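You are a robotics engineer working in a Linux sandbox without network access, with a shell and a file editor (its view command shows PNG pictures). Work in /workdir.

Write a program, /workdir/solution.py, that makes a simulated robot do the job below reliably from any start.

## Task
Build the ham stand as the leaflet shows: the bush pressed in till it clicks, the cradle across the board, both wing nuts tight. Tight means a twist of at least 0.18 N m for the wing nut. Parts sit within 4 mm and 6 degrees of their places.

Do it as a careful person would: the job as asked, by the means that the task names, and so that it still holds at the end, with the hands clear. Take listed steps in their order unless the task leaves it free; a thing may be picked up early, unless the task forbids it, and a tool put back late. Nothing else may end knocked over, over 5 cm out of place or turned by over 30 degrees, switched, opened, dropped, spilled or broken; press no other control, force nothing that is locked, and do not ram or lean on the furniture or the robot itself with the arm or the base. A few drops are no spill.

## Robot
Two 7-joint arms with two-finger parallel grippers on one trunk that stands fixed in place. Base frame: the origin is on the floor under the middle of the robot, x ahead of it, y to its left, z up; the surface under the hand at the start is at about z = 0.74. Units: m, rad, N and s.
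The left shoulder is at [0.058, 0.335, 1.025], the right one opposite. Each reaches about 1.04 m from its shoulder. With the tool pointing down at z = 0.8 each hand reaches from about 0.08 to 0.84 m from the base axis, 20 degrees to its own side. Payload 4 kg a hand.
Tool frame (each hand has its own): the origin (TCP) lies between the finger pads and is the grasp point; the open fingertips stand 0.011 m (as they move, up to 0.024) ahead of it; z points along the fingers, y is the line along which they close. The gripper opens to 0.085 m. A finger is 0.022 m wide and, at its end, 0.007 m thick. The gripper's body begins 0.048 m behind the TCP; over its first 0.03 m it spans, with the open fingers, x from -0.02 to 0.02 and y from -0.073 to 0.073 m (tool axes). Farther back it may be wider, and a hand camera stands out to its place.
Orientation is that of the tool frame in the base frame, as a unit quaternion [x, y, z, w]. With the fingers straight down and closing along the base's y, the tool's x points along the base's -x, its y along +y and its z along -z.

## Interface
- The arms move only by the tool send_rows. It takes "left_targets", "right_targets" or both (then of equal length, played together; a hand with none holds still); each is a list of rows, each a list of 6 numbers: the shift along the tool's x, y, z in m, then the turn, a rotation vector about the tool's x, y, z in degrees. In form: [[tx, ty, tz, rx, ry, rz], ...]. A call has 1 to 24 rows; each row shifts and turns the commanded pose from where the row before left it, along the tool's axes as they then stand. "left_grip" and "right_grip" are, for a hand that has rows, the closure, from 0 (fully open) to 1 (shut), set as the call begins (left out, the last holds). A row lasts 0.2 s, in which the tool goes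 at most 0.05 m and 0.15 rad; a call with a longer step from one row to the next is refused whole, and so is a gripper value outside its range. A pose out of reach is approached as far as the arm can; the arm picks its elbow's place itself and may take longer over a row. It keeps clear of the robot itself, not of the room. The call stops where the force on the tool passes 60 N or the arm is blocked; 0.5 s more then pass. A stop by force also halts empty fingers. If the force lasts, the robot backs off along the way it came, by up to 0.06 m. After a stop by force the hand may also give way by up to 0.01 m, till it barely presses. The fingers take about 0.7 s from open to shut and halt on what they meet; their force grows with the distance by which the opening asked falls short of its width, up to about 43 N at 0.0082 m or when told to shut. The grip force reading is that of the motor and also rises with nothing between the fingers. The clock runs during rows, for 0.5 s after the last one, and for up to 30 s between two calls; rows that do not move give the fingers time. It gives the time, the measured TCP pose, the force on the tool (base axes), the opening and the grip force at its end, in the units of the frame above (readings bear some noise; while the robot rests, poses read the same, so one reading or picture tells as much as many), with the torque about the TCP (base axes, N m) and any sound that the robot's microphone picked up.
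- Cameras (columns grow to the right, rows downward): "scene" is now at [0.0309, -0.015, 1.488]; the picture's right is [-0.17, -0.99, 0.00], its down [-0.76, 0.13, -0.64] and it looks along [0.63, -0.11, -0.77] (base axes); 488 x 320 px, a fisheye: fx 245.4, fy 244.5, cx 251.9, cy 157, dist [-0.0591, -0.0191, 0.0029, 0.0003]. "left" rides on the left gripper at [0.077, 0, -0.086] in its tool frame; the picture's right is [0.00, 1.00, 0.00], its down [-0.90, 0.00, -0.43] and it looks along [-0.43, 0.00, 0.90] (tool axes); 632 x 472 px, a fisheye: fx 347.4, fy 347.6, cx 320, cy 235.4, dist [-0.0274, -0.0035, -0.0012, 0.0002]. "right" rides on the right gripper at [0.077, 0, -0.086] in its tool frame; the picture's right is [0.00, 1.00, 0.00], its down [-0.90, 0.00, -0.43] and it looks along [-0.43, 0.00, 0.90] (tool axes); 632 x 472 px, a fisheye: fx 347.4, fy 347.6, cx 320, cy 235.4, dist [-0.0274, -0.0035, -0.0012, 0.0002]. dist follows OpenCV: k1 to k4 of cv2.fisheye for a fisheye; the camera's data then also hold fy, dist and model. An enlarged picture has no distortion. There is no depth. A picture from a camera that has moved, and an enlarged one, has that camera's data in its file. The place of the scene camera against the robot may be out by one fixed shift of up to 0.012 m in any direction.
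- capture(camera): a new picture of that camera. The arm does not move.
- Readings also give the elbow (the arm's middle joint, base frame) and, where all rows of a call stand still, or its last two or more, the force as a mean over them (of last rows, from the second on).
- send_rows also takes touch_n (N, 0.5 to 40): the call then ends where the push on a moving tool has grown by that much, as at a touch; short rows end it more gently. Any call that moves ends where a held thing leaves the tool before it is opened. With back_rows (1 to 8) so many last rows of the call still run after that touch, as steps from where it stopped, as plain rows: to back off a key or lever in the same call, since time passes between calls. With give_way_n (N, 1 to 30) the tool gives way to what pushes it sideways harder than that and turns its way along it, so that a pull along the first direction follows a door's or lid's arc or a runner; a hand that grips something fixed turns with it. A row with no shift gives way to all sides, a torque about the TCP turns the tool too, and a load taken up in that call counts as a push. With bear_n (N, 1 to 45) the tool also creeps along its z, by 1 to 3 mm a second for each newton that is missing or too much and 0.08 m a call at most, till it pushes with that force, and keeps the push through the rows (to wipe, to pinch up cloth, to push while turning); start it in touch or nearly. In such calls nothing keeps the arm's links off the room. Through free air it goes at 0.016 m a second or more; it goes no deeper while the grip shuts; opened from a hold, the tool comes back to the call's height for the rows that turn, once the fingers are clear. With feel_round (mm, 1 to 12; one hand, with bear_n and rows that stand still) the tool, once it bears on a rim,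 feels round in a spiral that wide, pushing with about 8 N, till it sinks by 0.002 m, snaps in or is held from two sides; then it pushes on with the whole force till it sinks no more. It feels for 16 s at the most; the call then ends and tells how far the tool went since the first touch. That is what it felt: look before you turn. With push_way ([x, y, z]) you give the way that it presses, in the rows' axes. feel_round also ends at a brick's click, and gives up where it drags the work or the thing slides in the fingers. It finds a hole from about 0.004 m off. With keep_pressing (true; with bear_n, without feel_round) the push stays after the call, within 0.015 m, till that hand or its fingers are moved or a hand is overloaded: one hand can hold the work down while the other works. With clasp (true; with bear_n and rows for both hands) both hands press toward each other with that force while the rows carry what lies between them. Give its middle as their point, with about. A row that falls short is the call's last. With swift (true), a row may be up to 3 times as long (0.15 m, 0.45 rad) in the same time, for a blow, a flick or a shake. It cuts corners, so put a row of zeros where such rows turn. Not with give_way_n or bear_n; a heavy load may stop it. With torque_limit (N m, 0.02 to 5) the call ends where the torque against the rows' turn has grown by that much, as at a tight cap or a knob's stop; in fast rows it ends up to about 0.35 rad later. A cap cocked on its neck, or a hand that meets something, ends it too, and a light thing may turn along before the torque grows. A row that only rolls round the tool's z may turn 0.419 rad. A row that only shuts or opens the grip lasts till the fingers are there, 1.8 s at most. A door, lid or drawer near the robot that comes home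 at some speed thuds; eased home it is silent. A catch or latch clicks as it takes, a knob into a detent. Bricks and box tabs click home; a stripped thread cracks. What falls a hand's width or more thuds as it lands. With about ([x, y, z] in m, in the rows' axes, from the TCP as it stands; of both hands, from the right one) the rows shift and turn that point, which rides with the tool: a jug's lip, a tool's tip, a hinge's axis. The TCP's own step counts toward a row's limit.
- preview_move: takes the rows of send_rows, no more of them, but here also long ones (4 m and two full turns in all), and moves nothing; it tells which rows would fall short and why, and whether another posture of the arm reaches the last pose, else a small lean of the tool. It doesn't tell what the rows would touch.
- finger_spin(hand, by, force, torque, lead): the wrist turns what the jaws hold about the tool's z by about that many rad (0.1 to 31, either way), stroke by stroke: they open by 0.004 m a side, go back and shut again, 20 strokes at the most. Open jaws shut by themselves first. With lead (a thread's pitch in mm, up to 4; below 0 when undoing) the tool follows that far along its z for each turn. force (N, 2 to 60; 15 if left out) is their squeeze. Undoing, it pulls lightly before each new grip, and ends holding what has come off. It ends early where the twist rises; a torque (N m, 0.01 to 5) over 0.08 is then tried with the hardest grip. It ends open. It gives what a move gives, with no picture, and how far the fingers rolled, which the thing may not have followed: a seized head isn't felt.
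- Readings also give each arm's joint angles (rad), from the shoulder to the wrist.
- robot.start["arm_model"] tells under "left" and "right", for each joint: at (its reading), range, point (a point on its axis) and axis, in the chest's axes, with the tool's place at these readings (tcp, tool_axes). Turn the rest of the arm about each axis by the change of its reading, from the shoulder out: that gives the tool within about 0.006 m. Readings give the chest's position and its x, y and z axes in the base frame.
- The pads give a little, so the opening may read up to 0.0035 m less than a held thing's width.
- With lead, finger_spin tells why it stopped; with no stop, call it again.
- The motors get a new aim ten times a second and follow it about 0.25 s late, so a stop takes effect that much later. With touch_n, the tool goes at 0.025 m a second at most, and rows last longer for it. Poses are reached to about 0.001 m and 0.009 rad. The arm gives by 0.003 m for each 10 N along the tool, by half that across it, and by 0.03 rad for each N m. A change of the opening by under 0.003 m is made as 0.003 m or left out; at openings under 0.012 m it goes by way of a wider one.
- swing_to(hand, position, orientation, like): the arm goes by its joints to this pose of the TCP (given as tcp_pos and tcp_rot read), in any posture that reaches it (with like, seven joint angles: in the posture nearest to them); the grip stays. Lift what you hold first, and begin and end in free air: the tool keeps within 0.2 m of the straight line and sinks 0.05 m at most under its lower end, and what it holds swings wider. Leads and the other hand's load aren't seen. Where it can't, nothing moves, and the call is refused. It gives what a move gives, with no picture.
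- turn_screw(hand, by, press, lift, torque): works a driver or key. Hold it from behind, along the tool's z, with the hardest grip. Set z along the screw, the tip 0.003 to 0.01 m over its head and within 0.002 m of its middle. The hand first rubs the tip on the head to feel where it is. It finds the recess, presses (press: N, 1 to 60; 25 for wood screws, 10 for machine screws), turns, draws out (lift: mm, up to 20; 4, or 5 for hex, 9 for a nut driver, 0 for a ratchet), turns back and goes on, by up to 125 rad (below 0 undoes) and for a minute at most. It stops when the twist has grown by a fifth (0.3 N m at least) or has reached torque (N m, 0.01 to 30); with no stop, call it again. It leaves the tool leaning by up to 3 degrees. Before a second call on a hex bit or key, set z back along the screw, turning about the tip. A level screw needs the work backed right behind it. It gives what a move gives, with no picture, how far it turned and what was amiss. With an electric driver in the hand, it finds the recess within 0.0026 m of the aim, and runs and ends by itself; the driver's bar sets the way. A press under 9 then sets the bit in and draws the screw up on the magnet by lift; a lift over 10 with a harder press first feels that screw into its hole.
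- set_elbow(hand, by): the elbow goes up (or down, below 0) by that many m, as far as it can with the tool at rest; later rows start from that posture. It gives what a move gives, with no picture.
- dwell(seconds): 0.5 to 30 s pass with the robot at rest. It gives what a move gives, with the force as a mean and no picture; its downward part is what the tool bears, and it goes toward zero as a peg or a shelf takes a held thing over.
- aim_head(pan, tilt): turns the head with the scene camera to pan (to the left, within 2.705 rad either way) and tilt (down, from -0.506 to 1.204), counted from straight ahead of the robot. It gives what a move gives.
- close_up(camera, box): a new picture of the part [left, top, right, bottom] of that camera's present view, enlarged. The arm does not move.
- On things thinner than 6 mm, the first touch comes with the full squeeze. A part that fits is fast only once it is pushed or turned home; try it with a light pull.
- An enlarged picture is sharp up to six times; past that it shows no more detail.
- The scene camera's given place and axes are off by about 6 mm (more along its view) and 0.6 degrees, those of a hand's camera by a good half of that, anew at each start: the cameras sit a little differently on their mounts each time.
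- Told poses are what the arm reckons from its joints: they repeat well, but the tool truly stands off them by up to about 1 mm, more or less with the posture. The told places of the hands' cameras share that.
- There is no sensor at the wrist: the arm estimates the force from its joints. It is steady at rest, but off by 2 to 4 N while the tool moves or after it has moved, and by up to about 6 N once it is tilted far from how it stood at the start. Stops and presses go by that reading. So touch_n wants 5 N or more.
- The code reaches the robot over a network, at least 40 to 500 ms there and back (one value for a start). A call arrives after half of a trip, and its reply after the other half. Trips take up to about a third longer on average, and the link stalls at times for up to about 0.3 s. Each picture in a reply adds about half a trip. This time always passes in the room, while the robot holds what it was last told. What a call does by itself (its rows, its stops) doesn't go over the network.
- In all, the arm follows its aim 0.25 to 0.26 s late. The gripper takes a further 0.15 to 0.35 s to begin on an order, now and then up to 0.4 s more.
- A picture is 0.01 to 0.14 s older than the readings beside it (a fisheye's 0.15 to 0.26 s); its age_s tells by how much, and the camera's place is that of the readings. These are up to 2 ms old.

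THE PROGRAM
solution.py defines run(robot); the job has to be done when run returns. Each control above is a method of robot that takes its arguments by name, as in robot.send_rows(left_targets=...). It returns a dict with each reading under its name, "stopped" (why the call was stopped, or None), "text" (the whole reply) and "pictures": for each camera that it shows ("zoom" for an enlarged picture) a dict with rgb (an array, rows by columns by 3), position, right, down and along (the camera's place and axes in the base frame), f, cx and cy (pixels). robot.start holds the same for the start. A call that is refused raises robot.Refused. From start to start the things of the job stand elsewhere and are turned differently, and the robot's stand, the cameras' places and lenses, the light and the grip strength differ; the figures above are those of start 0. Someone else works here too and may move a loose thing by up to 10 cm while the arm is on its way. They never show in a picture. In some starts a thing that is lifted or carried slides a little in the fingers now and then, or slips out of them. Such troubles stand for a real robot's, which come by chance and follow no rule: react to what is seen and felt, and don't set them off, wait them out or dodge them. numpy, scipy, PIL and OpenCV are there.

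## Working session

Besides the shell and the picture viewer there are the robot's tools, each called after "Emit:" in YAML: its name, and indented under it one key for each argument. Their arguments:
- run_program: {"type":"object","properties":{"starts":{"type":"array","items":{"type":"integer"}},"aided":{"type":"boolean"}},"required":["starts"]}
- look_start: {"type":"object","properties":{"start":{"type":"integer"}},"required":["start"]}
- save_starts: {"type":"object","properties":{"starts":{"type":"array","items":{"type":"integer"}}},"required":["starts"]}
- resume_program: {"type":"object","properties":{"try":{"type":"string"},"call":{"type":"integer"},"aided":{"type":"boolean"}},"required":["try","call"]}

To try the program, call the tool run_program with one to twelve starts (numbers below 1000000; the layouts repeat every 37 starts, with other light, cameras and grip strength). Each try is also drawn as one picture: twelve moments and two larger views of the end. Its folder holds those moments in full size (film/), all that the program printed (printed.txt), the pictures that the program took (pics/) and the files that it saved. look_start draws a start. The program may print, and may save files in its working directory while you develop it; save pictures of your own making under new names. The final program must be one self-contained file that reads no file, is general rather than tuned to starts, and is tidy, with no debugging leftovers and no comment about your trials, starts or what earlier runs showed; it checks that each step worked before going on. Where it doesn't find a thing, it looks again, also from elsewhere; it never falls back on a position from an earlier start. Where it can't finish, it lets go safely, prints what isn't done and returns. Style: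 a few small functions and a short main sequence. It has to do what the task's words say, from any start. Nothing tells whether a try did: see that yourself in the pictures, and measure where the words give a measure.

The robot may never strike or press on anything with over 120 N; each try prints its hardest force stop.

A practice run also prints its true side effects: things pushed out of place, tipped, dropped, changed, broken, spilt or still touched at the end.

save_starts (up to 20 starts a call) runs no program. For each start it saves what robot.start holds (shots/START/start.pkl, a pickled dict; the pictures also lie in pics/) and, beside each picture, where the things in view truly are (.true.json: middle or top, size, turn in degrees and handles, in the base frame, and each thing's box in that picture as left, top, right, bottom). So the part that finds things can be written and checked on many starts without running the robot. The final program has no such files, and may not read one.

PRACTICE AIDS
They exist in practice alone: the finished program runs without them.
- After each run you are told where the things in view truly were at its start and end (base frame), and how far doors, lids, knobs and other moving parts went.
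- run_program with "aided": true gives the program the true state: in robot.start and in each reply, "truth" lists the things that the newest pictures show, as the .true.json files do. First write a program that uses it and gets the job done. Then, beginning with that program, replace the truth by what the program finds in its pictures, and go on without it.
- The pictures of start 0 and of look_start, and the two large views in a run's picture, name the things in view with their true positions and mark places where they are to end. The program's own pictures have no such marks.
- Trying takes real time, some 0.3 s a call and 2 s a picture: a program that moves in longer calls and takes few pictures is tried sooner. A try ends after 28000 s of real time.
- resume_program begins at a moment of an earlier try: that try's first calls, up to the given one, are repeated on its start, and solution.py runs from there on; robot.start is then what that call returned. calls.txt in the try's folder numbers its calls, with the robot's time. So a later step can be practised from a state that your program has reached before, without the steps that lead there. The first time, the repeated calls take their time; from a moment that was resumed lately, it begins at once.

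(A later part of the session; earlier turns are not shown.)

```bash
cd /workdir && cat src/d_arm.py src/e_hand.py
```

```text
# ---------------------------------------------------------------- arms

def euler_zyz(R):
    tilt = np.arccos(np.clip(R[..., 2, 2], -1, 1))
    return np.stack([np.arctan2(R[..., 1, 2], R[..., 0, 2]), tilt, np.arctan2(R[..., 2, 1], -R[..., 2, 0])], -1)


def wrapped(radians):
    return (radians + np.pi) % (2 * np.pi) - np.pi


class Arm:
    """The kinematics of one arm: where joint angles put the tool, and which angles suit a tool pose."""

    SWIVELS = np.radians([-50, -25, 0, 25, 50])

    def __init__(self, model, chest):
        self.rest, self.limits = np.array(model["at"]), np.array(model["range"])
        self.points, self.axes = carry(chest, model["point"]), np.array(model["axis"]) @ chest[:3, :3].T
        self.axes /= norm(self.axes, axis=1)[:, None]
        self.tool = shift(*model["tcp"])
        self.tool[:3, :3] = np.array(model["tool_axes"]).T
        self.tool = chest @ self.tool
        self.shoulder = np.r_[self.points[0, :2], self.points[1, 2]]
        ends = np.array([self.points[1], self.points[3], self.points[5], spot(self.tool)])
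        links = np.vstack([UP, np.diff(ends, axis=0)])
        self.lengths = norm(links[1:], axis=1)
        self.signs = np.ones(7)
        self.signs[::2] = np.sign(np.sum(links * self.axes[::2], 1))
        self.roll = turn("z", -heading(self.tool_pose(np.zeros((1, 7)))[0, :3, 0]))[:3, :3]

    def tool_pose(self, angles):
        R, p = np.eye(3), np.zeros(3)
        for point, axis, change in zip(self.points, self.axes, (angles - self.rest).T):
            step = Rotation.from_rotvec(change[:, None] * axis).as_matrix()
            R, p = R @ step, p + np.einsum("...ij,...j->...i", R, point - step @ point)
        T = np.tile(np.eye(4), (len(angles), 1, 1))
        T[:, :3, :3], T[:, :3, 3] = R, p
        return T @ self.tool

    def postures(self, poses):
        """For tool poses (n): joint angles (n, k, 7) with the elbow up, and how awkward each is (inf: impossible).

        It is awkward for a joint to be near its stop, and for the wrist to be near where the other arm waits.
        """
        upper, fore, hand = self.lengths
        way = poses[:, :3, 3] - hand * poses[:, :3, 2] - self.shoulder
        apart = norm(way[:, :2] - [0.34, -2.25 * self.shoulder[1]], axis=1)[:, None]
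        span = norm(way, axis=1)[:, None]
        way = (way / span)[:, None]
        bend = np.arccos(np.clip((span ** 2 - upper ** 2 - fore ** 2) / (2 * upper * fore), -1, 1))
        lift = np.arctan2(fore * np.sin(bend), upper + fore * np.cos(bend))[..., None]
        level = np.cross(UP, way)
        level /= norm(level, axis=-1, keepdims=True)
        hinge = np.cos(self.SWIVELS)[:, None] * level + np.sin(self.SWIVELS)[:, None] * np.cross(way, level)
        frames = []
        for tip in (lift, lift - bend[..., None]):
            z = np.cos(tip) * way + np.sin(tip) * np.cross(way, hinge)
            frames.append(np.stack([np.cross(hinge, z), hinge, z], -1))
        wrist = euler_zyz(np.swapaxes(frames[1], -1, -2) @ poses[:, None, :3, :3] @ self.roll)
        trunk = np.concatenate([euler_zyz(frames[0]), np.broadcast_to(bend[..., None], wrist[..., :1].shape)], -1)
        flipped = wrist * [1, -1, 1] + [np.pi, 0, np.pi]
        angles = wrapped(np.concatenate([np.concatenate([trunk, w], -1) for w in (wrist, flipped)], 1)) * self.signs
        room = np.minimum(angles - self.limits[:, 0], self.limits[:, 1] - angles)
        tight = np.maximum(0, 1 - room / [0.5, 0.5, 0.5, 0.9, 1.2, 0.45, 0.6])
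        cost = (3 * tight ** 2).sum(-1) + 0.4 * np.tile(self.SWIVELS, 2) ** 2
        cost += np.maximum(0, 1 - np.abs(angles[..., 5]) / 0.35) + np.maximum(0, 0.36 - apart) * 20
        return angles, np.where(np.all(room > [0.2, 0.1, 0.2, 0.3, 0.3, 0.1, 0.2], -1) & (apart > 0.25), cost, np.inf)

    def posture(self, poses, near):
        """The joint angles for the first of some poses that are most like given ones, and how awkward they get."""
        angles, cost = self.postures(np.array(poses))
        cost = cost.max(0)
        best = np.argmin(np.minimum(cost, 9) + 5 * np.abs(angles[0] - near).sum(1))
        return angles[0, best], cost[best]

    def choices(self, poses, near):
        """For each way round of the wrist that suits all of some poses: angles for the first and their awkwardness."""
        angles, cost = self.postures(np.array(poses))
        cost = cost.max(0)
        order = cost + 0.2 * np.abs(angles[0] - near).sum(1)
        bests = [half[order[half].argmin()] for half in np.arange(len(cost)).reshape(2, -1)]
        return [(angles[0, k], cost[k]) for k in sorted(bests, key=order.__getitem__) if np.isfinite(cost[k])]


# ---------------------------------------------------------------- the things on the table

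TABLE, TRAY_FLOOR = 0.74, 0.744


class Thing:
    """A thing of some kind at a pose; a part also has a seat on the board and the parts that bear it there."""

    def __init__(self, kind, seat=None, bearers=(), pose=None):
        self.kind, self.seat, self.bearers, self.pose = kind, seat, bearers, pose
        self.seated, self.fast, self.shunned = False, kind not in (BUSH, NUT), []

    @property
    def done(self):
        return self.seated and self.fast

    @property
    def points(self):
        return carry(self.pose, self.kind.solid.points)

    @property
    def middle(self):
        return carry(self.pose, self.kind.solid.middle)

    @property
    def shapes(self):
        return [] if self.pose is None else [(self.kind.solid, self.pose)]


class Relief:
    """The height of whatever stands on the table, to the millimetre; a low layer leaves out what only hangs over it."""

    CORNER, SHAPE, LOW = np.array([0.1, -0.9]), (1200, 1800, 2), TABLE + 0.097

    def __init__(self, things):
        shapes = [shape for thing in things for shape in thing.shapes]
        self.blockers = [(solid, T) for solid, T in shapes if solid is not TRAY.solid]
        self.maps = {0: np.full(self.SHAPE, TABLE, np.float32)}
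        for points in (carry(T, solid.skin) for solid, T in shapes):
            for layer in (1, 0)[:1 + (points[:, 2].min() < self.LOW + 3 * MM)]:
                np.maximum.at(self.maps[0][..., layer], self.cells(points), points[:, 2].astype(np.float32))

    def cells(self, points):
        return tuple(np.clip((points[..., i] - self.CORNER[i]) / MM, 0, self.SHAPE[i] - 1).astype(np.int32) for i in (0, 1))

    def height(self, points, margin=1):
        """The greatest height within a margin (mm) of each point."""
        if margin not in self.maps:
            self.maps[margin] = cv2.dilate(self.maps[0], np.ones((2 * margin + 1,) * 2, np.uint8))
        return self.maps[margin][(*self.cells(points), (points[..., 2] > self.LOW).astype(np.int32))]

    def room(self, poses, points, margin):
        """For each pose, how far the points that it carries stay above everything within the margin."""
        points = carry(poses.astype(np.float32), points.astype(np.float32))
        return (points[..., 2] - self.height(points, margin)).min(-1)


class Trouble(Exception):
    """A step did not go as it should, and some things may not be where they are thought to be."""

    def __init__(self, what, *doubts):
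        super().__init__(what)
        self.doubts = doubts


# ---------------------------------------------------------------- hands

CAMERA = shift(0.077, 0, -0.086) @ turn("y", -25.56) @ turn("z", 90)
DOWN = turn("y", 180)
EMPTY = 0.6 * MM
PLAIN_EXITS = list(product((0, 0.05), (0, 0.03, 0.07, 0.12, 0.18, 0.25), [0]))
ALL_EXITS = list(product((0, 0.02, 0.04, 0.09), (0, 0.05, 0.11, 0.19), (0, -0.08, 0.08)))
Station = namedtuple("Station", "pose angles toll")


def backed(T, distance):
    return T @ shift(z=-distance)


class Hand:
    """One arm with its gripper and camera. It keeps its measured pose and what it holds."""

    def __init__(self, robot, name):
        self.robot, self.name, start = robot, name, robot.start
        chest = shift(*start["chest position"])
        chest[:3, :3] = np.array(start["chest axes"]).T
        self.arm, self.lens, self.mount = Arm(start["arm_model"][name], chest), start["pictures"][name], CAMERA
        self.side = np.sign(self.arm.shoulder[1])
        self.home = shift(*self.arm.shoulder + [0.36, 0.1 * self.side, 0.06]) @ turn("z", 180) @ DOWN
        self.load, self.in_hand, self.origin, self.heard, self.refusals = None, None, None, "", []
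        self.stand, self.drift = self.home, np.eye(4)
        self.note(start)

    @property
    def fingers(self):
        return fingers(round(self.width / MM))

    @property
    def shapes(self):
        return [(self.fingers, self.pose), (BODY, self.pose)]

    def note(self, reply):
        """Takes in the readings."""
        rot, place, self.angles, self.width, self.force = (np.array(reply[f"{self.name}_{key}"]) for key in (
            "tcp_rot", "tcp_pos", "joint angles", "width", "wrist_force"))
        self.pose, self.reply = twist(np.r_[place, Rotation.from_quat(rot).as_rotvec()]), reply
        self.heard += "".join(line for line in reply["text"].splitlines() if line.startswith("heard"))
        self.parted = "left the tool" in str(reply.get("stopped"))
        if self.load:
            self.load.pose = self.pose @ self.in_hand
            if self.width < EMPTY or self.parted:
                raise Trouble(f"the {self.load.kind.name} slipped", self.load)

    def hold(self, pose):
        """Notes where the load is."""
        self.in_hand, self.load.pose = inv(self.pose) @ pose, pose

    def reached(self, T):
        return not self.reply["stopped"] and norm(spot(T) - spot(self.pose)) < 15 * MM

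    def send(self, rows, **options):
        options[self.name + "_targets"] = np.c_[np.array(rows)[:, :3], np.degrees(np.array(rows)[:, 3:])].tolist()
        self.note(self.robot.send_rows(**options))

    def glide(self, *poses, pace=30 * MM, **options):
        """Goes straight from pose to pose, by so much a row; gives whether it got there."""
        path = [self.pose]
        for A, B in zip((self.pose, *poses), poses):
            count = int(max(norm(spot(B) - spot(A)) / pace, swivel(A, B) / 7)) + 1
            path += [between(A, B, (step + 1) / count) for step in range(count)]
        for first in range(0, len(path) - 1, 24):
            leg = path[first:first + 25]
            self.send([untwist(inv(a) @ b) for a, b in zip(leg, leg[1:])], **options)
            if not self.reached(leg[-1]):
                return False
        return True

    def go(self, *poses, **options):
        if not (self.glide(*poses, **options) or self.parted and self.glide(*poses, **options)):
            raise Trouble(f"the {self.name} arm was held up")

    def roll(self, degrees, pace, **options):
        count = int(abs(degrees) / pace) + 1
        self.send([np.radians([0, 0, 0, 0, 0, degrees / count])] * count, **options)

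    def open(self, opening):
        """Sets the opening, in millimetres."""
        if abs(self.width / MM - opening) > 1.5 or not opening:
            self.send([np.zeros(6)], **{self.name + "_grip": float(max(0, 1 - opening / 85.3))})

    def settle(self):
        self.note(self.robot.dwell(seconds=0.5))

    def hull(self):
        """Points on the hand and its load, in the tool frame."""
        load = carry(self.in_hand, self.load.kind.solid.points[::3]) if self.load else np.zeros((0, 3))
        return np.vstack([self.fingers.points, BODY_SKIN, load])

    def can_glide(self, A, B, relief, near, least=-np.inf):
        """Whether the straight way is in reach and no tighter than its ends, of which the last has some room."""
        path = np.array([between(A, B, part) for part in np.linspace(0, 1, int(norm(spot(B) - spot(A)) / (10 * MM)) + 9)])
        rooms = [relief.room(path, hull, margin) for hull, margin in ((self.hull(), 0), (self.hull(), 3), (BODY_SKIN, 9))]
        angles, cost = self.arm.posture(thinned(path[:0:-1], 8), near)
        free = all(room[-1] > least and room.min() >= min(room[[0, -1]].min(), 5 * MM) - 1e-4 for room in rooms)
        return free and np.isfinite(cost) and np.abs(angles - near).max() < 1.5

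    def arc(self, first, last, count):
        """The tool's poses while the joints turn evenly from one station to another."""
        part = np.linspace(0, 1, count)[:, None]
        path = self.arm.tool_pose(first.angles + part * (last.angles - first.angles))
        ends = [np.r_[spot(T) - spot(P), untwist(T @ inv(P))[3:]] for T, P in ((first.pose, path[0]), (last.pose, path[-1]))]
        return np.array([nudged(T, mend) for T, mend in zip(path, (1 - part) * ends[0] + part * ends[1])])

    def can_swing(self, first, last, relief):
        path = self.arc(first, last, 30)
        stray = norm(spot(path) - np.linspace(spot(first.pose), spot(last.pose), 30), axis=1).max()
        sinks = path[[0, -1], 2, 3].min() - path[:, 2, 3].min()
        return stray < 0.19 and sinks < 0.045 and relief.room(path, self.hull()[::2], 20).min() > 20 * MM

    def withdrawn(self, T, height):
        """The pose raised, and drawn towards the shoulder as far as the arm's length asks."""
        way = spot(backed(raised(T, height), self.arm.lengths[2])) - self.arm.shoulder
        excess = norm(way[:2]) - np.sqrt(max(0.71 ** 2 - way[2] ** 2, 0))
        return shift(*-way[:2] / norm(way[:2]) * np.clip(excess, 0, height), height) @ T

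    @cached_property
    def stations(self):
        """Easy postures high over the table, to swing by."""
        places = self.arm.shoulder + np.array([[0.3, 0.08, -0.05], [0.32, -0.1, -0.05]]) * [1, self.side, 1]
        trunks = self.arm.postures(np.array([at(place, DOWN) for place in places]))[0][:, 2, :4]
        wrists = [(0, 1.3), (0, 0.6), *product((-1.5, 1.5), (-1, -0.45, 0.45, 1))]
        angles = np.array([np.r_[trunk, wrist, roll] for trunk, wrist, roll in product(trunks, wrists, (-2, 0, 2))])
        return [Station(T, q, 0) for T, q in zip(self.arm.tool_pose(angles), angles)]

    def exits(self, T, angles, relief, moves, toll=0):
        """Stations with room to swing that are a straight way off a pose: back, up and to the side."""
        poses = [shift(y=aside) @ self.withdrawn(backed(T, back), up) for back, up, aside in moves]
        roomy = relief.room(np.array(poses), self.hull(), 20) > 21 * MM
        return [Station(T, angles, toll)] * int(roomy[0]) + [
            Station(P, self.arm.posture([P], angles)[0], toll + 0.8 + 7 * norm(spot(P) - spot(T)))
            for P, free in zip(poses[1:], roomy[1:]) if free and self.can_glide(T, P, relief, angles)]

    def route(self, starts, goals, relief):
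        """The quickest chain of swings from a start to a goal, as its stations; empty where there is none."""
        def time(a, b):
            return 2 + 3 * np.abs(a.angles - b.angles).max() + b.toll

        stations = goals + self.stations + starts
        ahead = [0] * len(goals) + [min(time(a, goal) for goal in goals) for a in stations[len(goals):]]
        heap, done = [(a.toll, a.toll, [i]) for i, a in enumerate(starts, len(stations) - len(starts))], set()
        for _ in range(1500):
            if not heap:
                break
            _, spent, way = heapq.heappop(heap)
            leg = [stations[i] for i in way[-2:]]
            if way[-1] in done or len(leg) > 1 and (self.refused(*leg) or not self.can_swing(*leg, relief)):
                continue
            if way[-1] < len(goals):
                return [stations[i] for i in way]
            done.add(way[-1])
            for i, b in enumerate(goals + self.stations):
                heapq.heappush(heap, (spent + time(leg[-1], b) + ahead[i], spent + time(leg[-1], b), way + [i]))
        return []

    def refused(self, a, b):
        return any(np.abs(np.r_[a.angles, b.angles] - swing).max() < 0.3 for swing in self.refusals)

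    def travel(self, T, relief, then=()):
        """Goes through free air to a pose, in a posture that also suits those that follow; gives whether it could."""
        self.stand, self.drift = T, np.eye(4)
        for _ in range(12):
            postures = self.arm.choices([T, *then], self.angles)
            alike = postures and np.abs(postures[0][0] - self.angles).max() < 0.7
            if alike and self.can_glide(self.pose, T, relief, self.angles):
                self.go(T)
                return True
            for moves in (PLAIN_EXITS, ALL_EXITS):
                goals = [goal for angles, cost in postures for goal in self.exits(T, angles, relief, moves, 3 * cost)]
                way = goals and self.route(self.exits(self.pose, self.angles, relief, moves), goals, relief)
                if way:
                    break
            else:
                trace("noway", len(goals), len(postures))
                return False
            self.approach(way[0].pose)
            if all(self.swing(station) for station in way[1:]):
                self.approach(T)
                return True
        return False

    def approach(self, T):
        if norm(spot(T) - spot(self.pose)) > 3 * MM:
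            self.go(T)

    def reach(self, T, relief, then=()):
        if not self.travel(T, relief, then):
            raise Trouble(f"the {self.name} arm finds no free way")

    def park(self, relief):
        """Goes aside with the fingers down, turned as the wrist likes it."""
        poses = np.array([self.home @ turn("z", yaw) for yaw in range(0, 360, 30)])
        angles, cost = self.arm.postures(poses)
        self.reach(poses[(cost + np.abs(angles - self.angles).max(2)).min(1).argmin()], relief)

    def swing(self, station):
        """Goes to a station by the joints or, if that is declined, along the same arc; gives whether it got there."""
        trace("swing", self.name, self.angles, station.angles)
        start = Station(self.pose, self.angles, 0)
        try:
            self.note(self.robot.swing_to(hand=self.name, position=spot(station.pose).tolist(), like=station.angles.tolist(),
                                          orientation=Rotation.from_matrix(station.pose[:3, :3]).as_quat().tolist()))
        except self.robot.Refused:
            self.glide(*self.arc(start, station, int(np.abs(station.angles - start.angles).max() / 0.1) + 2)[1:])
            trace("arc", self.angles, six(inv(station.pose) @ self.pose), self.reply["stopped"])
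        if self.reply["stopped"]:
            raise Trouble(f"the {self.name} arm was held up")
        if self.reached(station.pose) and swivel(self.pose, station.pose) < 5:
            return True
        self.refusals.append(np.r_[start.angles, station.angles])
        return False

    def view(self, points, blockers=(), widest=330):
        """An enlarged picture round some points, in which the fingers and other shapes may be in the way."""
        self.settle()
        picture = close_up(self.robot, self.name, self.lens, carry(inv(self.pose @ self.mount), points), widest)
        self.pose = at(spot(self.pose), camera_pose(picture) @ inv(CAMERA))
        return View(picture, self.drift @ self.pose @ self.mount, [(self.fingers, self.pose), (PALM, self.pose), *blockers])

    def calibrate(self):
        """Finds how the camera sits on the hand from where it sees the finger pads."""
        views, pads = [], []
        for opening in (21, 76):
            self.open(opening)
            self.settle()
            pads.append(pad_sides(self.width / MM))
            corners = carry(inv(CAMERA), pads[-1].points)
            views.append(View(close_up(self.robot, self.name, self.lens, corners, 330, 30), np.eye(4)))
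        T, match, _ = fit(views, pads, inv(CAMERA), freedom(3, 0.3))
        if match > 0.6:
            self.mount = inv(T)
        return match


def camera_pose(picture):
    T = shift(*picture["position"])
    T[:3, :3] = Rotation.from_matrix(np.array([picture[axis] for axis in ("right", "down", "along")]).T).as_matrix()
    return T


def close_up(robot, camera, lens, points, widest, border=12):
    """The camera's enlarged picture round points that are given in its own frame."""
    aside = norm(points[:, :2], axis=1, keepdims=True) + 1e-9
    off_axis = np.arctan2(aside, points[:, 2:])
    pixels = lens["f"] * points[:, :2] / aside * off_axis * (1 + lens["dist"][0] * off_axis ** 2) + [lens["cx"], lens["cy"]]
    size = np.array(lens["rgb"].shape[1::-1])
    low, high = np.clip(pixels.min(0), 0, size), np.clip(pixels.max(0), 0, size)
    side = np.clip((high - low).max() + 2 * border, size[0] / 6, min(widest, size[1]))
    corner = np.clip((low + high - side) / 2, 0, size - side)
    return robot.close_up(camera=camera, box=np.r_[corner, corner + side].astype(int).tolist())["pictures"]["zoom"]
```

```bash
cd /workdir && cat src/h_skills.py
```

```text
# ---------------------------------------------------------------- looking closely

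SEEN, SURE = 0.55, 0.65
FROM_ABOVE = [(0, 0.3, 0), (12, 0.3, 0.4), (24, 0.3, 1.4), (36, 0.3, 3.2)]
FROM_ASIDE = [(55, 0.24, 0), (67, 0.24, 0.2), (45, 0.29, 0.8), (58, 0.3, 0.8), (70, 0.3, 1), (35, 0.34, 2)]


def vantage(bench, hands, points, stands):
    """Brings the handiest camera to a free view of some points; gives its hand, or None where none gets there.

    A stand is a tilt from straight above, a distance and how little it is liked.
    """
    relief, poses, dislikes, choices = bench.relief(*hands), [], [], []
    for (tilt, distance, dislike), bearing in product(stands, range(0, 360, 20)):
        eye = shift(*points.mean(0)) @ turn("z", bearing) @ turn("x", tilt) @ DOWN @ shift(z=-distance)
        blind = np.mean([hidden(thinned(points, 40), carry(eye, [side, 0, 0]), relief.blockers) for side in (-0.06, 0.06)])
        poses += [eye @ turn("z", roll) @ turn("y", 13) @ shift(*-spot(CAMERA)) for roll in range(0, 360, 30)]
        dislikes += [dislike + 12 * blind + bench.dice.uniform(0, 3 * bool(bench.mishaps))] * 12
    poses = np.array(poses)
    hull = np.vstack([fingers(85).points[::4], BODY_SKIN])
    room = [relief.room(raised(poses @ shift(y=side), 10 * MM), hull, 20) for side in (-0.06, 0, 0.06)]
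    dislikes = np.array(dislikes) + 2 * np.sum(np.less(room, 20 * MM), 0) + 4 * np.abs(poses[:, 2, 1])
    dislikes[room[1] <= 35 * MM] = np.inf
    for hand in hands:
        angles, cost = hand.arm.postures(poses)
        cost = (cost + 0.4 * np.abs(angles - hand.angles).max(2)).min(1) + dislikes
        if len(hands) == 1:
            cost[((poses @ CAMERA)[:, 1, 3] - points[:, 1].mean()) * hand.side < 0.1] = np.inf
        choices += [(cost[i], hand, poses[i]) for i in np.argsort(cost)[:4] if np.isfinite(cost[i])]
    for cost, hand, T in sorted(choices, key=lambda choice: choice[0]):
        trace("vantage", hand.name, cost, spot(T @ CAMERA) - points.mean(0), T[:3, 0])
        if len(hands) > 1:
            bench.make_way(hand)
        hand.open(85)
        if hand.travel(T, bench.relief(hand)):
            return hand
    return None


def look(hand, points, relief, views=()):
    """Makes up a pair of pictures of some points, from either side of the hand's stand."""
    views, step = list(views), max(35 * MM, 0.25 * norm(spot(hand.stand @ hand.mount) - points.mean(0)))
    first = 1 if carry(inv(hand.stand), spot(hand.pose))[1] > -step / 2 else -1
    for side, up in ((1, 10), (-1, 10), (1, 35), (-1, 35), (-0.7, 0), (0.7, 0), (0, 0), (0, 40)):
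        T = hand.withdrawn(hand.stand @ shift(y=first * side * step), up * MM)
        apart = all(norm(spot(T @ hand.mount) - spot(view.pose)) > 0.68 * step for view in views)
        if len(views) < 2 and apart and hand.can_glide(hand.pose, T, relief, hand.angles, 6 * MM):
            hand.glide(T)
            views.append(hand.view(points, relief.blockers))
    return views or [hand.view(points, relief.blockers)]


def hover(kind, T, relief):
    """How far a part is over the ground under its foot, and over the highest thing under it."""
    points = carry(T, kind.solid.skin)
    gaps = points[:, 2] - relief.height(points)
    return np.percentile(gaps[points[:, 2] < points[:, 2].min() + 2 * MM], 70), np.percentile(gaps, 1)


def grounded(kind, T, views, relief):
    """A pose moved along the line of sight till the part stands on the ground, and till it rests on what is under it."""
    ray = carry(T, kind.solid.middle) - np.mean([spot(view.pose) for view in views], 0)
    return [shift(*-gap * ray / min(ray[2], -0.5 * norm(ray))) @ T for gap in np.clip(hover(kind, T, relief), -0.03, 0.03)]


def measure(views, kind, guess, relief):
    """Fits a part that lies about there to some views: level on the ground, else level, else leaning in any way."""
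    middle, level = carry(guess, kind.solid.middle), kind.levelled(guess)[0]
    low, high = grounded(kind, level, views, relief)
    leans = [turn(turn("z", bearing)[:3, 0], lean) for lean, bearing in product((11, 24), range(0, 360, 45))]
    leaning = [grounded(kind, shift(*middle) @ lean @ shift(*-middle) @ guess, views, relief)[1] for lean in leans]
    ways = [([low], 3, (4, 4, 0.3), (0.05, 0.05, 4), 0, 0.97), ([level, high], 2, 4, (0.05, 0.05, 4), 0.04, 0.93),
            ([guess], 3, 4, 6, 0.19, 0.78), (leaning, 1, 3, 4, 0.2, 0.7)]
    best, lead = None, -1
    for starts, tries, mm, degrees, doubt, enough in ways:
        if lead < enough:
            found = max((fit(views, kind.solid, T, freedom(mm, degrees, pivot=T[:3, :3] @ kind.solid.middle), tries)
                         for T in starts), key=lambda found: found.evidence)
            if found.match - doubt > lead:
                best, lead = found, found.match - doubt
    level = kind.levelled(best.pose)[0]
    trace("measure", views, kind.solid, *best[:2], guess)
    return best._replace(pose=level) if kind is NUT and swivel(level, best.pose) < 10 else best


def identify(views, kind, guess, relief):
    """Measures a part, in another way round than guessed where the views clearly speak for that."""
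    first, *others = (measure(views, kind, pose, relief) for pose in kind.lookalikes(guess))
    return max([first] + [other for other in others if outweighs(other, first)], key=lambda found: found.evidence)


def outweighs(one, other):
    return one.evidence > other.evidence + 0.1 * abs(other.evidence) + 3


def examine(bench, hand, thing):
    """Measures from close by where a part is; gives the pictures."""
    views = look(hand, thing.points, bench.relief(hand))
    T, match, _ = identify(views, thing.kind, thing.pose, bench.relief(thing, *bench.hands))
    if match < SEEN:
        raise Trouble(f"the {thing.kind.name} is not where it was", thing)
    thing.pose = T
    return views


def find_load(hand, views, blur):
    """Finds a hand's load in some views, where it was gripped or where it has slid to."""
    kind, guess = hand.load.kind, hand.pose @ hand.in_hand
    askew = 7 if kind is NUT else 0.4
    gripped, slid = (fit(views, kind.solid, guess, freedom(np.hypot((mm, 0.3, mm), blur), degrees, hand.pose,
                                                           spot(hand.pose) - spot(guess)), tries)
                     for mm, degrees, tries in ((1, (0.4, 1.2, 0.4), 3), (4, (askew, 8, askew), 6)))
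    best = slid if outweighs(slid, gripped) else gripped
    trace("load", views, kind.solid, *best[:2], guess, gripped[1:], slid[1:])
    if best.match < SEEN:
        raise Trouble(f"the {kind.name} is not in the fingers as it was")
    return best.pose


def check_load(hand):
    """Measures with its own camera how the part sits in a hand."""
    points = hand.load.points
    hand.hold(find_load(hand, [hand.view(points[points[:, 2] < hand.pose[2, 3] + 20 * MM], widest=420)], 0.3))


# ---------------------------------------------------------------- taking and putting

def pick(bench, move):
    """Comes over a part, looks where it lies, grips and lifts it; gives whether the grip still suited."""
    hand, thing = move.hand, move.thing
    G, width = (column[move.grip] for column in thing.kind.grips[:2])
    thing.pose, T = move.source, move.source @ G
    thing.shunned.append((hand, T))
    bench.make_way(hand)
    hand.open(opening_for(width))
    hand.reach(backed(T, STANDOFF), bench.relief(hand), [T, raised(T, LIFT)])
    examine(bench, hand, thing)
    around, tools = bench.relief(hand, thing), np.array([raised(thing.pose @ G, lift * MM) for lift in (0, 0.5, 1, 1.5)])
    tools = tools[np.isfinite(clearance(around, tools, width))]
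    if not len(tools) or swivel(thing.pose, move.source) > 20:
        return False
    hand.reach(backed(tools[0], STANDOFF), bench.relief(hand), tools[:1])
    if not hand.glide(tools[0], pace=5 * MM, touch_n=9):
        raise Trouble(f"something is in the way to the {thing.kind.name}", thing)
    if around.room(tools[:1], fingers(width).points, 1)[0] < 1.5 * MM:
        feel_ground(hand)
    hand.open(0)
    trace("gripped", hand.width / MM, width, six(inv(thing.pose @ G) @ hand.pose), hand.force)
    if not max((width - 5) * MM, EMPTY) < hand.width < (width + 2) * MM:
        release(hand)
        raise Trouble(f"the fingers missed the {thing.kind.name}", thing)
    off = untwist(inv(hand.pose) @ thing.pose @ G) * [1, 0, 1, 0, 1, 0]
    hand.load, hand.in_hand, hand.origin = thing, twist(off) @ inv(G), thing.pose
    hand.go(raised(hand.pose, LIFT), pace=12 * MM)
    return True


def feel_ground(hand):
    """Brings the fingertips right down to the ground, for a part that hardly stands over it."""
    trace("ground?", hand.pose[2, 3] / MM)
    if not hand.glide(raised(hand.pose, -5 * MM), pace=0.8 * MM, touch_n=5):
        trace("ground!", hand.pose[2, 3] / MM, hand.force)
        hand.glide(raised(hand.pose, MM))
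    trace("ground.", hand.pose[2, 3] / MM, hand.force)


def release(hand):
    hand.load = None
    hand.open(opening_for(round(hand.width / MM) + 1))
    hand.go(backed(hand.pose, STANDOFF), pace=15 * MM)


def lower(hand, level, force, pace=2 * MM):
    """Lowers the load straight down to a level or till it is borne; gives how far over that level it stays."""
    hand.glide(raised(hand.pose, level - hand.load.pose[2, 3]), pace=pace, touch_n=force)
    return hand.load.pose[2, 3] - level


def set_down(bench, hand, pose):
    T = pose @ inv(hand.in_hand)
    hand.reach(raised(T, LIFT), bench.relief(hand), [T, backed(T, STANDOFF)])
    check_load(hand)
    hand.go(raised(pose @ inv(hand.in_hand), 4 * MM), pace=12 * MM)
    lower(hand, pose[2, 3] - 2.5 * MM, 6)
    release(hand)


def put_aside(bench, hand):
    """Puts a load on the table or back where it lay, feeling for the touch, however it may sit in the fingers."""
    kind, relief = hand.load.kind, bench.relief(*bench.hands)
    poses = np.array([stop @ twin for stop in stops_for(kind, bench.board, relief) for twin in kind.twins] + [hand.origin])
    tools = poses @ inv(hand.in_hand)
    for i in [*np.argsort(tool_costs(hand, tools, round(hand.width / MM), relief))[:3], -1]:
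        bench.make_way(hand)
        if hand.travel(raised(tools[i], LIFT), bench.relief(hand), [tools[i]]):
            lower(hand, poses[i, 2, 3] - 10 * MM, 6, 4 * MM)
            return release(hand)
    raise Trouble(f"there is nowhere to put the {kind.name}")


def sweep_out(bench, thing):
    """Pushes a part that no hand can grip towards open ground with the shut fingertips."""
    push = plan_push(bench, thing)
    if push:
        hand, first, last, way = push
        bench.make_way(hand)
        hand.open(0)
        hand.reach(backed(first, STANDOFF), bench.relief(hand), [first, last])
        if hand.glide(first, pace=5 * MM, touch_n=9):
            hand.glide(last, pace=3 * MM, touch_n=9)
            thing.pose = shift(*way) @ thing.pose
        trace("pushed", hand.name, way / MM, six(inv(last) @ hand.pose), angle(first[:3, 2], -UP))
        hand.go(backed(hand.pose, STANDOFF), pace=15 * MM)


# ---------------------------------------------------------------- fitting

def lower_part(kind):
    return kind.solid.points[kind.solid.points[:, 2] < 70 * MM]


def find_seat(bench, thing, views):
    """Measures the board, or the parts that are to bear this one, and gives the seat's pose."""
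    board = bench.board
    if not thing.bearers:
        tie = freedom((5, 5, 1.5), (0.05, 0.05, 1.5), pivot=board.pose[:3, :3] @ spot(thing.seat))
        T, match, _ = fit(views, BOARD.solid, board.pose, tie)
        trace("board", views, board.kind.solid, T, match, board.pose)
        if match < SEEN:
            raise Trouble("the board is not where it was", board)
        bench.shift_board(at([*spot(T)[:2], board.pose[2, 3]], levelled(T, STANDING)))
        return T @ thing.seat
    for bearer, mark in thing.bearers:
        tie = freedom((3, 3, 1.5), 0.7, pivot=bearer.pose[:3, :3] @ mark)
        T, match, _ = fit(views, bearer.kind.solid, bearer.pose, tie)
        trace("bearer", views, bearer.kind.solid, T, match, bearer.pose)
        if match < SEEN:
            raise Trouble(f"the {bearer.kind.name} is not where it was", bearer)
        bearer.pose = T
    seen = np.array([carry(bearer.pose, mark) for bearer, mark in thing.bearers])
    drawn = np.array([carry(board.pose @ bearer.seat, mark) for bearer, mark in thing.bearers])
    trace("span", norm(seen[-1] - seen[0]) / MM, (seen - drawn) / MM)
    yaw = heading(seen[-1] - seen[0]) - heading(drawn[-1] - drawn[0])
    return shift(*seen.mean(0)) @ turn("z", yaw) @ shift(*-drawn.mean(0)) @ board.pose @ thing.seat


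def sight(bench, hand):
    """Has the free hand measure the load and its seat in the same pictures; gives the seat's pose."""
    thing, eye = hand.load, bench.other(hand)
    seat, foot = bench.board.pose @ thing.seat, lower_part(thing.kind)
    points = np.vstack([carry(thing.pose, foot), carry(raised(seat, thing.kind.depth / 2), foot)])
    if not vantage(bench, [eye], points, FROM_ASIDE):
        raise Trouble(f"no camera gets to see the place of the {thing.kind.name}")
    views = look(eye, np.vstack([points, square(spot(seat), 35 * MM)]), bench.relief(eye))
    T = find_load(hand, views, 1.8)
    eye.drift = shift(*spot(hand.pose) - spot(T @ inv(hand.in_hand)))
    hand.hold(eye.drift @ T)
    for view in views:
        view.pose = eye.drift @ view.pose
    return find_seat(bench, thing, views)


def twice(step, bench, *arguments):
    """Runs a step that only looks, and once more, from elsewhere, if it fails."""
    try:
        return step(bench, *arguments)
    except Trouble as trouble:
        trace("TROUBLE", "once:", trouble)
        bench.mishaps += 1
        return step(bench, *arguments)


def square(centre, half):
    return centre + np.array(list(product((-half, half), (-half, half), (0,))))


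def poise(hand, pose):
    """Brings the load to a pose, and again from a little above while its foot is off to the side."""
    T = pose @ inv(hand.in_hand)
    hand.glide(raised(T, max(hand.pose[2, 3] - T[2, 3], 0) + 2 * MM), T, pace=5 * MM, touch_n=12)
    for _ in range(3):
        miss = spot(pose) - spot(hand.load.pose)
        trace("poise", six(inv(pose) @ hand.load.pose))
        if norm(miss[:2]) < 0.4 * MM or hand.reply["stopped"]:
            return
        T = shift(*0.6 * miss) @ hand.pose
        hand.go(raised(T, 3 * MM), T, pace=2 * MM)


def peck(hand, seat, tries):
    """Lowers the load into the mouth of its seat, each time where that most likely is after the misses so far."""
    spots = spot(seat) + np.array(list(product(np.arange(-2.4, 2.5, 0.15), np.arange(-2.4, 2.5, 0.15), [0]))) * MM
    likely = 1 / (1 + (norm(spots - spot(seat), axis=1) / (1.2 * MM)) ** 2)
    mouth = seat[2, 3] + hand.load.kind.depth
    for _ in range(tries):
        aim = spots[likely.argmax()]
        poise(hand, at(np.r_[aim[:2], mouth + 2.5 * MM], seat))
        left = lower(hand, mouth - 7 * MM, 6)
        trace("peck", (aim - spot(seat)) / MM, six(inv(seat) @ hand.load.pose), hand.force, hand.reply["stopped"])
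        if 7 * MM - left > min(hand.load.kind.depth / 2, 3.5 * MM):
            return True
        likely *= 1 - 0.85 * np.exp(-(norm((spots - spot(hand.load.pose))[:, :2], axis=1) / (0.75 * MM)) ** 3)
        hand.go(raised(hand.pose, 5 * MM))
    return False


def insert(bench, hand, twin):
    """Brings the load down into its seat and gives the seat's pose."""
    kind = hand.load.kind
    for tries in (4, 10, 16):
        check_load(hand)
        seat = twice(sight, bench, hand) @ twin
        if peck(hand, seat, tries):
            if kind.depth > 15 * MM:
                lower(hand, seat[2, 3] + 4 * MM, 14, 5 * MM)
                trace("slide", six(inv(seat) @ hand.load.pose), hand.force, hand.reply["stopped"])
            lower(hand, seat[2, 3] - 3 * MM, 9)
            trace("down", six(inv(seat) @ hand.load.pose), hand.force, hand.reply["stopped"])
            return seat
        hand.go(raised(seat @ inv(hand.in_hand), kind.rise))
    raise Trouble(f"the {kind.name} does not go in")


def seat_part(bench, hand, pose):
    """Carries the load to its seat, lets it go there and has the other hand look whether it sits."""
    thing, eye, T = hand.load, bench.other(hand), pose @ inv(hand.in_hand)
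    hand.reach(raised(T, thing.kind.rise), bench.relief(hand), [T, backed(T, STANDOFF)])
    hand.heard = ""
    seat = insert(bench, hand, inv(bench.board.pose @ thing.seat) @ pose)
    bench.doubt(thing)
    release(hand)
    views = look(eye, carry(seat, thing.kind.solid.points), bench.relief(eye))
    T, match, _ = fit(views, thing.kind.solid, thing.pose, freedom((1.5, 1.5, 4), 1.5))
    trace("seated", views, thing.kind.solid, T, match, seat)
    if match < SEEN or not sits(thing.kind, T, seat):
        raise Trouble(f"the {thing.kind.name} is not in its seat")
    bench.doubts.remove(thing)
    thing.pose, thing.seated, thing.fast = T, True, thing.fast or thing.kind is BUSH and "snap" in hand.heard


def sits(kind, T, seat):
    """Whether a part is in a seat; the bush may still stand proud of it."""
    off = (carry(T, kind.solid.middle) - carry(seat, kind.solid.middle)) / MM
    skew = min(kind.skew(T, seat @ seating) for seating in kind.seatings)
    return norm(off[:2]) < 5 and -7 < off[2] < (8 if kind is BUSH else 4) and skew < (16 if kind is NUT else 5)


# ---------------------------------------------------------------- making fast

def press_home(bench, bush):
    """Presses on the bush with the shut fingertips, harder each time, till it snaps in."""
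    hand, T = upright_over(bench, carry(bush.pose, [0, 0, BUSH.solid.high[2]]), 0)
    bench.make_way(hand)
    hand.open(0)
    hand.reach(raised(T, 12 * MM), bench.relief(hand), [T])
    hand.heard = ""
    hand.glide(raised(T, -5 * MM), pace=2 * MM, touch_n=6)
    for force in (15, 25, 35, 45):
        if "snap" not in hand.heard:
            hand.send(np.zeros((10, 6)), bear_n=force, push_way=(-hand.pose[2, :3]).tolist())
            trace("press", force, spot(hand.pose) / MM, hand.force, hand.reply["stopped"])
    hand.glide(raised(hand.pose, STANDOFF))
    if "snap" not in hand.heard:
        raise Trouble("the bush does not click", bush)
    bush.pose, bush.fast = at([*spot(bush.pose)[:2], (bench.board.pose @ bush.seat)[2, 3]], bush.pose), True


def upright_over(bench, point, opening):
    """The hand and tool pose that bring the fingertips to a point most nearly from above, the wrist's roll midway."""
    choices = []
    for hand, tilt in product(bench.hands, range(0, 26, 3)):
        T = shift(*point) @ turn(np.cross(point - hand.arm.shoulder, UP), tilt) @ DOWN @ shift(z=-fingertip(opening * MM))
        poses = np.array([T @ turn("z", roll) for roll in range(0, 360, 10)])
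        angles, cost = hand.arm.postures(poses)
        cost = (np.maximum(cost, hand.arm.postures(backed(poses, LIFT))[1]) + 3 * np.abs(angles[..., 6])).min(1)
        choices.append((cost.min() + (tilt / 10) ** 2, hand, poses[cost.argmin()]))
    return min(choices, key=lambda choice: choice[0])[1:]


FORK, FORK_DEPTH, FORK_PLAY, STROKE, TWIST = 21, 8 * MM, 33, 122, 0.3


def rolled(A, B):
    """How far B is turned against A round A's z."""
    return heading((inv(A) @ B)[:3, 0])


def follow_nut(nut, views, mm, degrees):
    T, match, _ = fit(views, NUT.solid, nut.pose, freedom(mm, (0.3, 0.3, degrees)))
    trace("nut", views, NUT.solid, T, match, nut.pose)
    if match < SEEN:
        raise Trouble("the wing nut is not to be seen on its stud", nut)
    nut.pose = T


def stroke(hand, nut, midway):
    """Sets the jaws over a nut's wings like a fork and turns it; gives after how far its twist stopped them, or None."""
    T = at(carry(nut.pose, FORK_DEPTH * UP) - fingertip(FORK * MM) * midway[:3, 2], midway)
    start = (rolled(T, nut.pose) + STROKE) % 180 - STROKE
    hand.roll(start - rolled(T, hand.pose), 20)
    hand.go(backed(T, 18 * MM) @ turn("z", start), T @ turn("z", start), pace=9 * MM, touch_n=9)
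    hand.roll(STROKE - start, 10.5, torque_limit=TWIST)
    stopped, end = hand.reply["stopped"], rolled(T, hand.pose)
    trace("stroke", start, end, stopped, hand.reply[hand.name + "_moment"] @ hand.pose[:3, 2], hand.width / MM, hand.force)
    for _ in range(2 if stopped else 0):
        hand.roll(end - 25 - rolled(T, hand.pose), 10)
    hand.stand = backed(at(spot(T), hand.pose), LIFT)
    hand.go(hand.stand)
    nut.pose = at(spot(nut.pose), turn("z", -max(end - start - FORK_PLAY - 10 * bool(stopped), 0)) @ nut.pose)
    return end - start - FORK_PLAY if "torque" in str(stopped) else None


def screw_down(bench, nut):
    """Turns a nut till its twist stops a stroke, and the next one at once, and looks whether it is down on the bar."""
    hand, midway = upright_over(bench, carry(nut.pose, FORK_DEPTH * UP), FORK)
    bench.make_way(hand)
    hand.open(FORK)
    rolls = [midway @ turn("z", roll) for roll in np.linspace(-STROKE, STROKE, 11)]
    hand.reach(backed(midway, LIFT), bench.relief(hand), rolls)
    points, stops = square(carry(nut.pose, FORK_DEPTH * UP), 22 * MM), [None]
    follow_nut(nut, look(hand, points, bench.relief(hand)), (4, 4, 2), 25)
    hand.go(hand.stand)
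    for _ in range(20):
        stops.append(stroke(hand, nut, midway))
        tight = None not in stops[-2:] and -5 < stops[-1] < 32
        if tight:
            break
        follow_nut(nut, [hand.view(points, bench.relief(hand).blockers)], (1.5, 1.5, 1), 12)
    views, bar = look(hand, points, bench.relief(hand)), next(part for part in bench.parts if part.kind is BAR)
    follow_nut(nut, views, 1.5, 12)
    T = fit(views, BAR.solid, bar.pose, freedom(2, 0.5)).pose
    gap = nut.pose[2, 3] - carry(T, BAR.solid.middle)[2] - 4 * MM
    trace("bar", views, BAR.solid, T, 1.0, bar.pose, gap / MM)
    if not tight or gap > 2.8 * MM:
        raise Trouble("the wing nut is not tight")
    nut.fast = True
```

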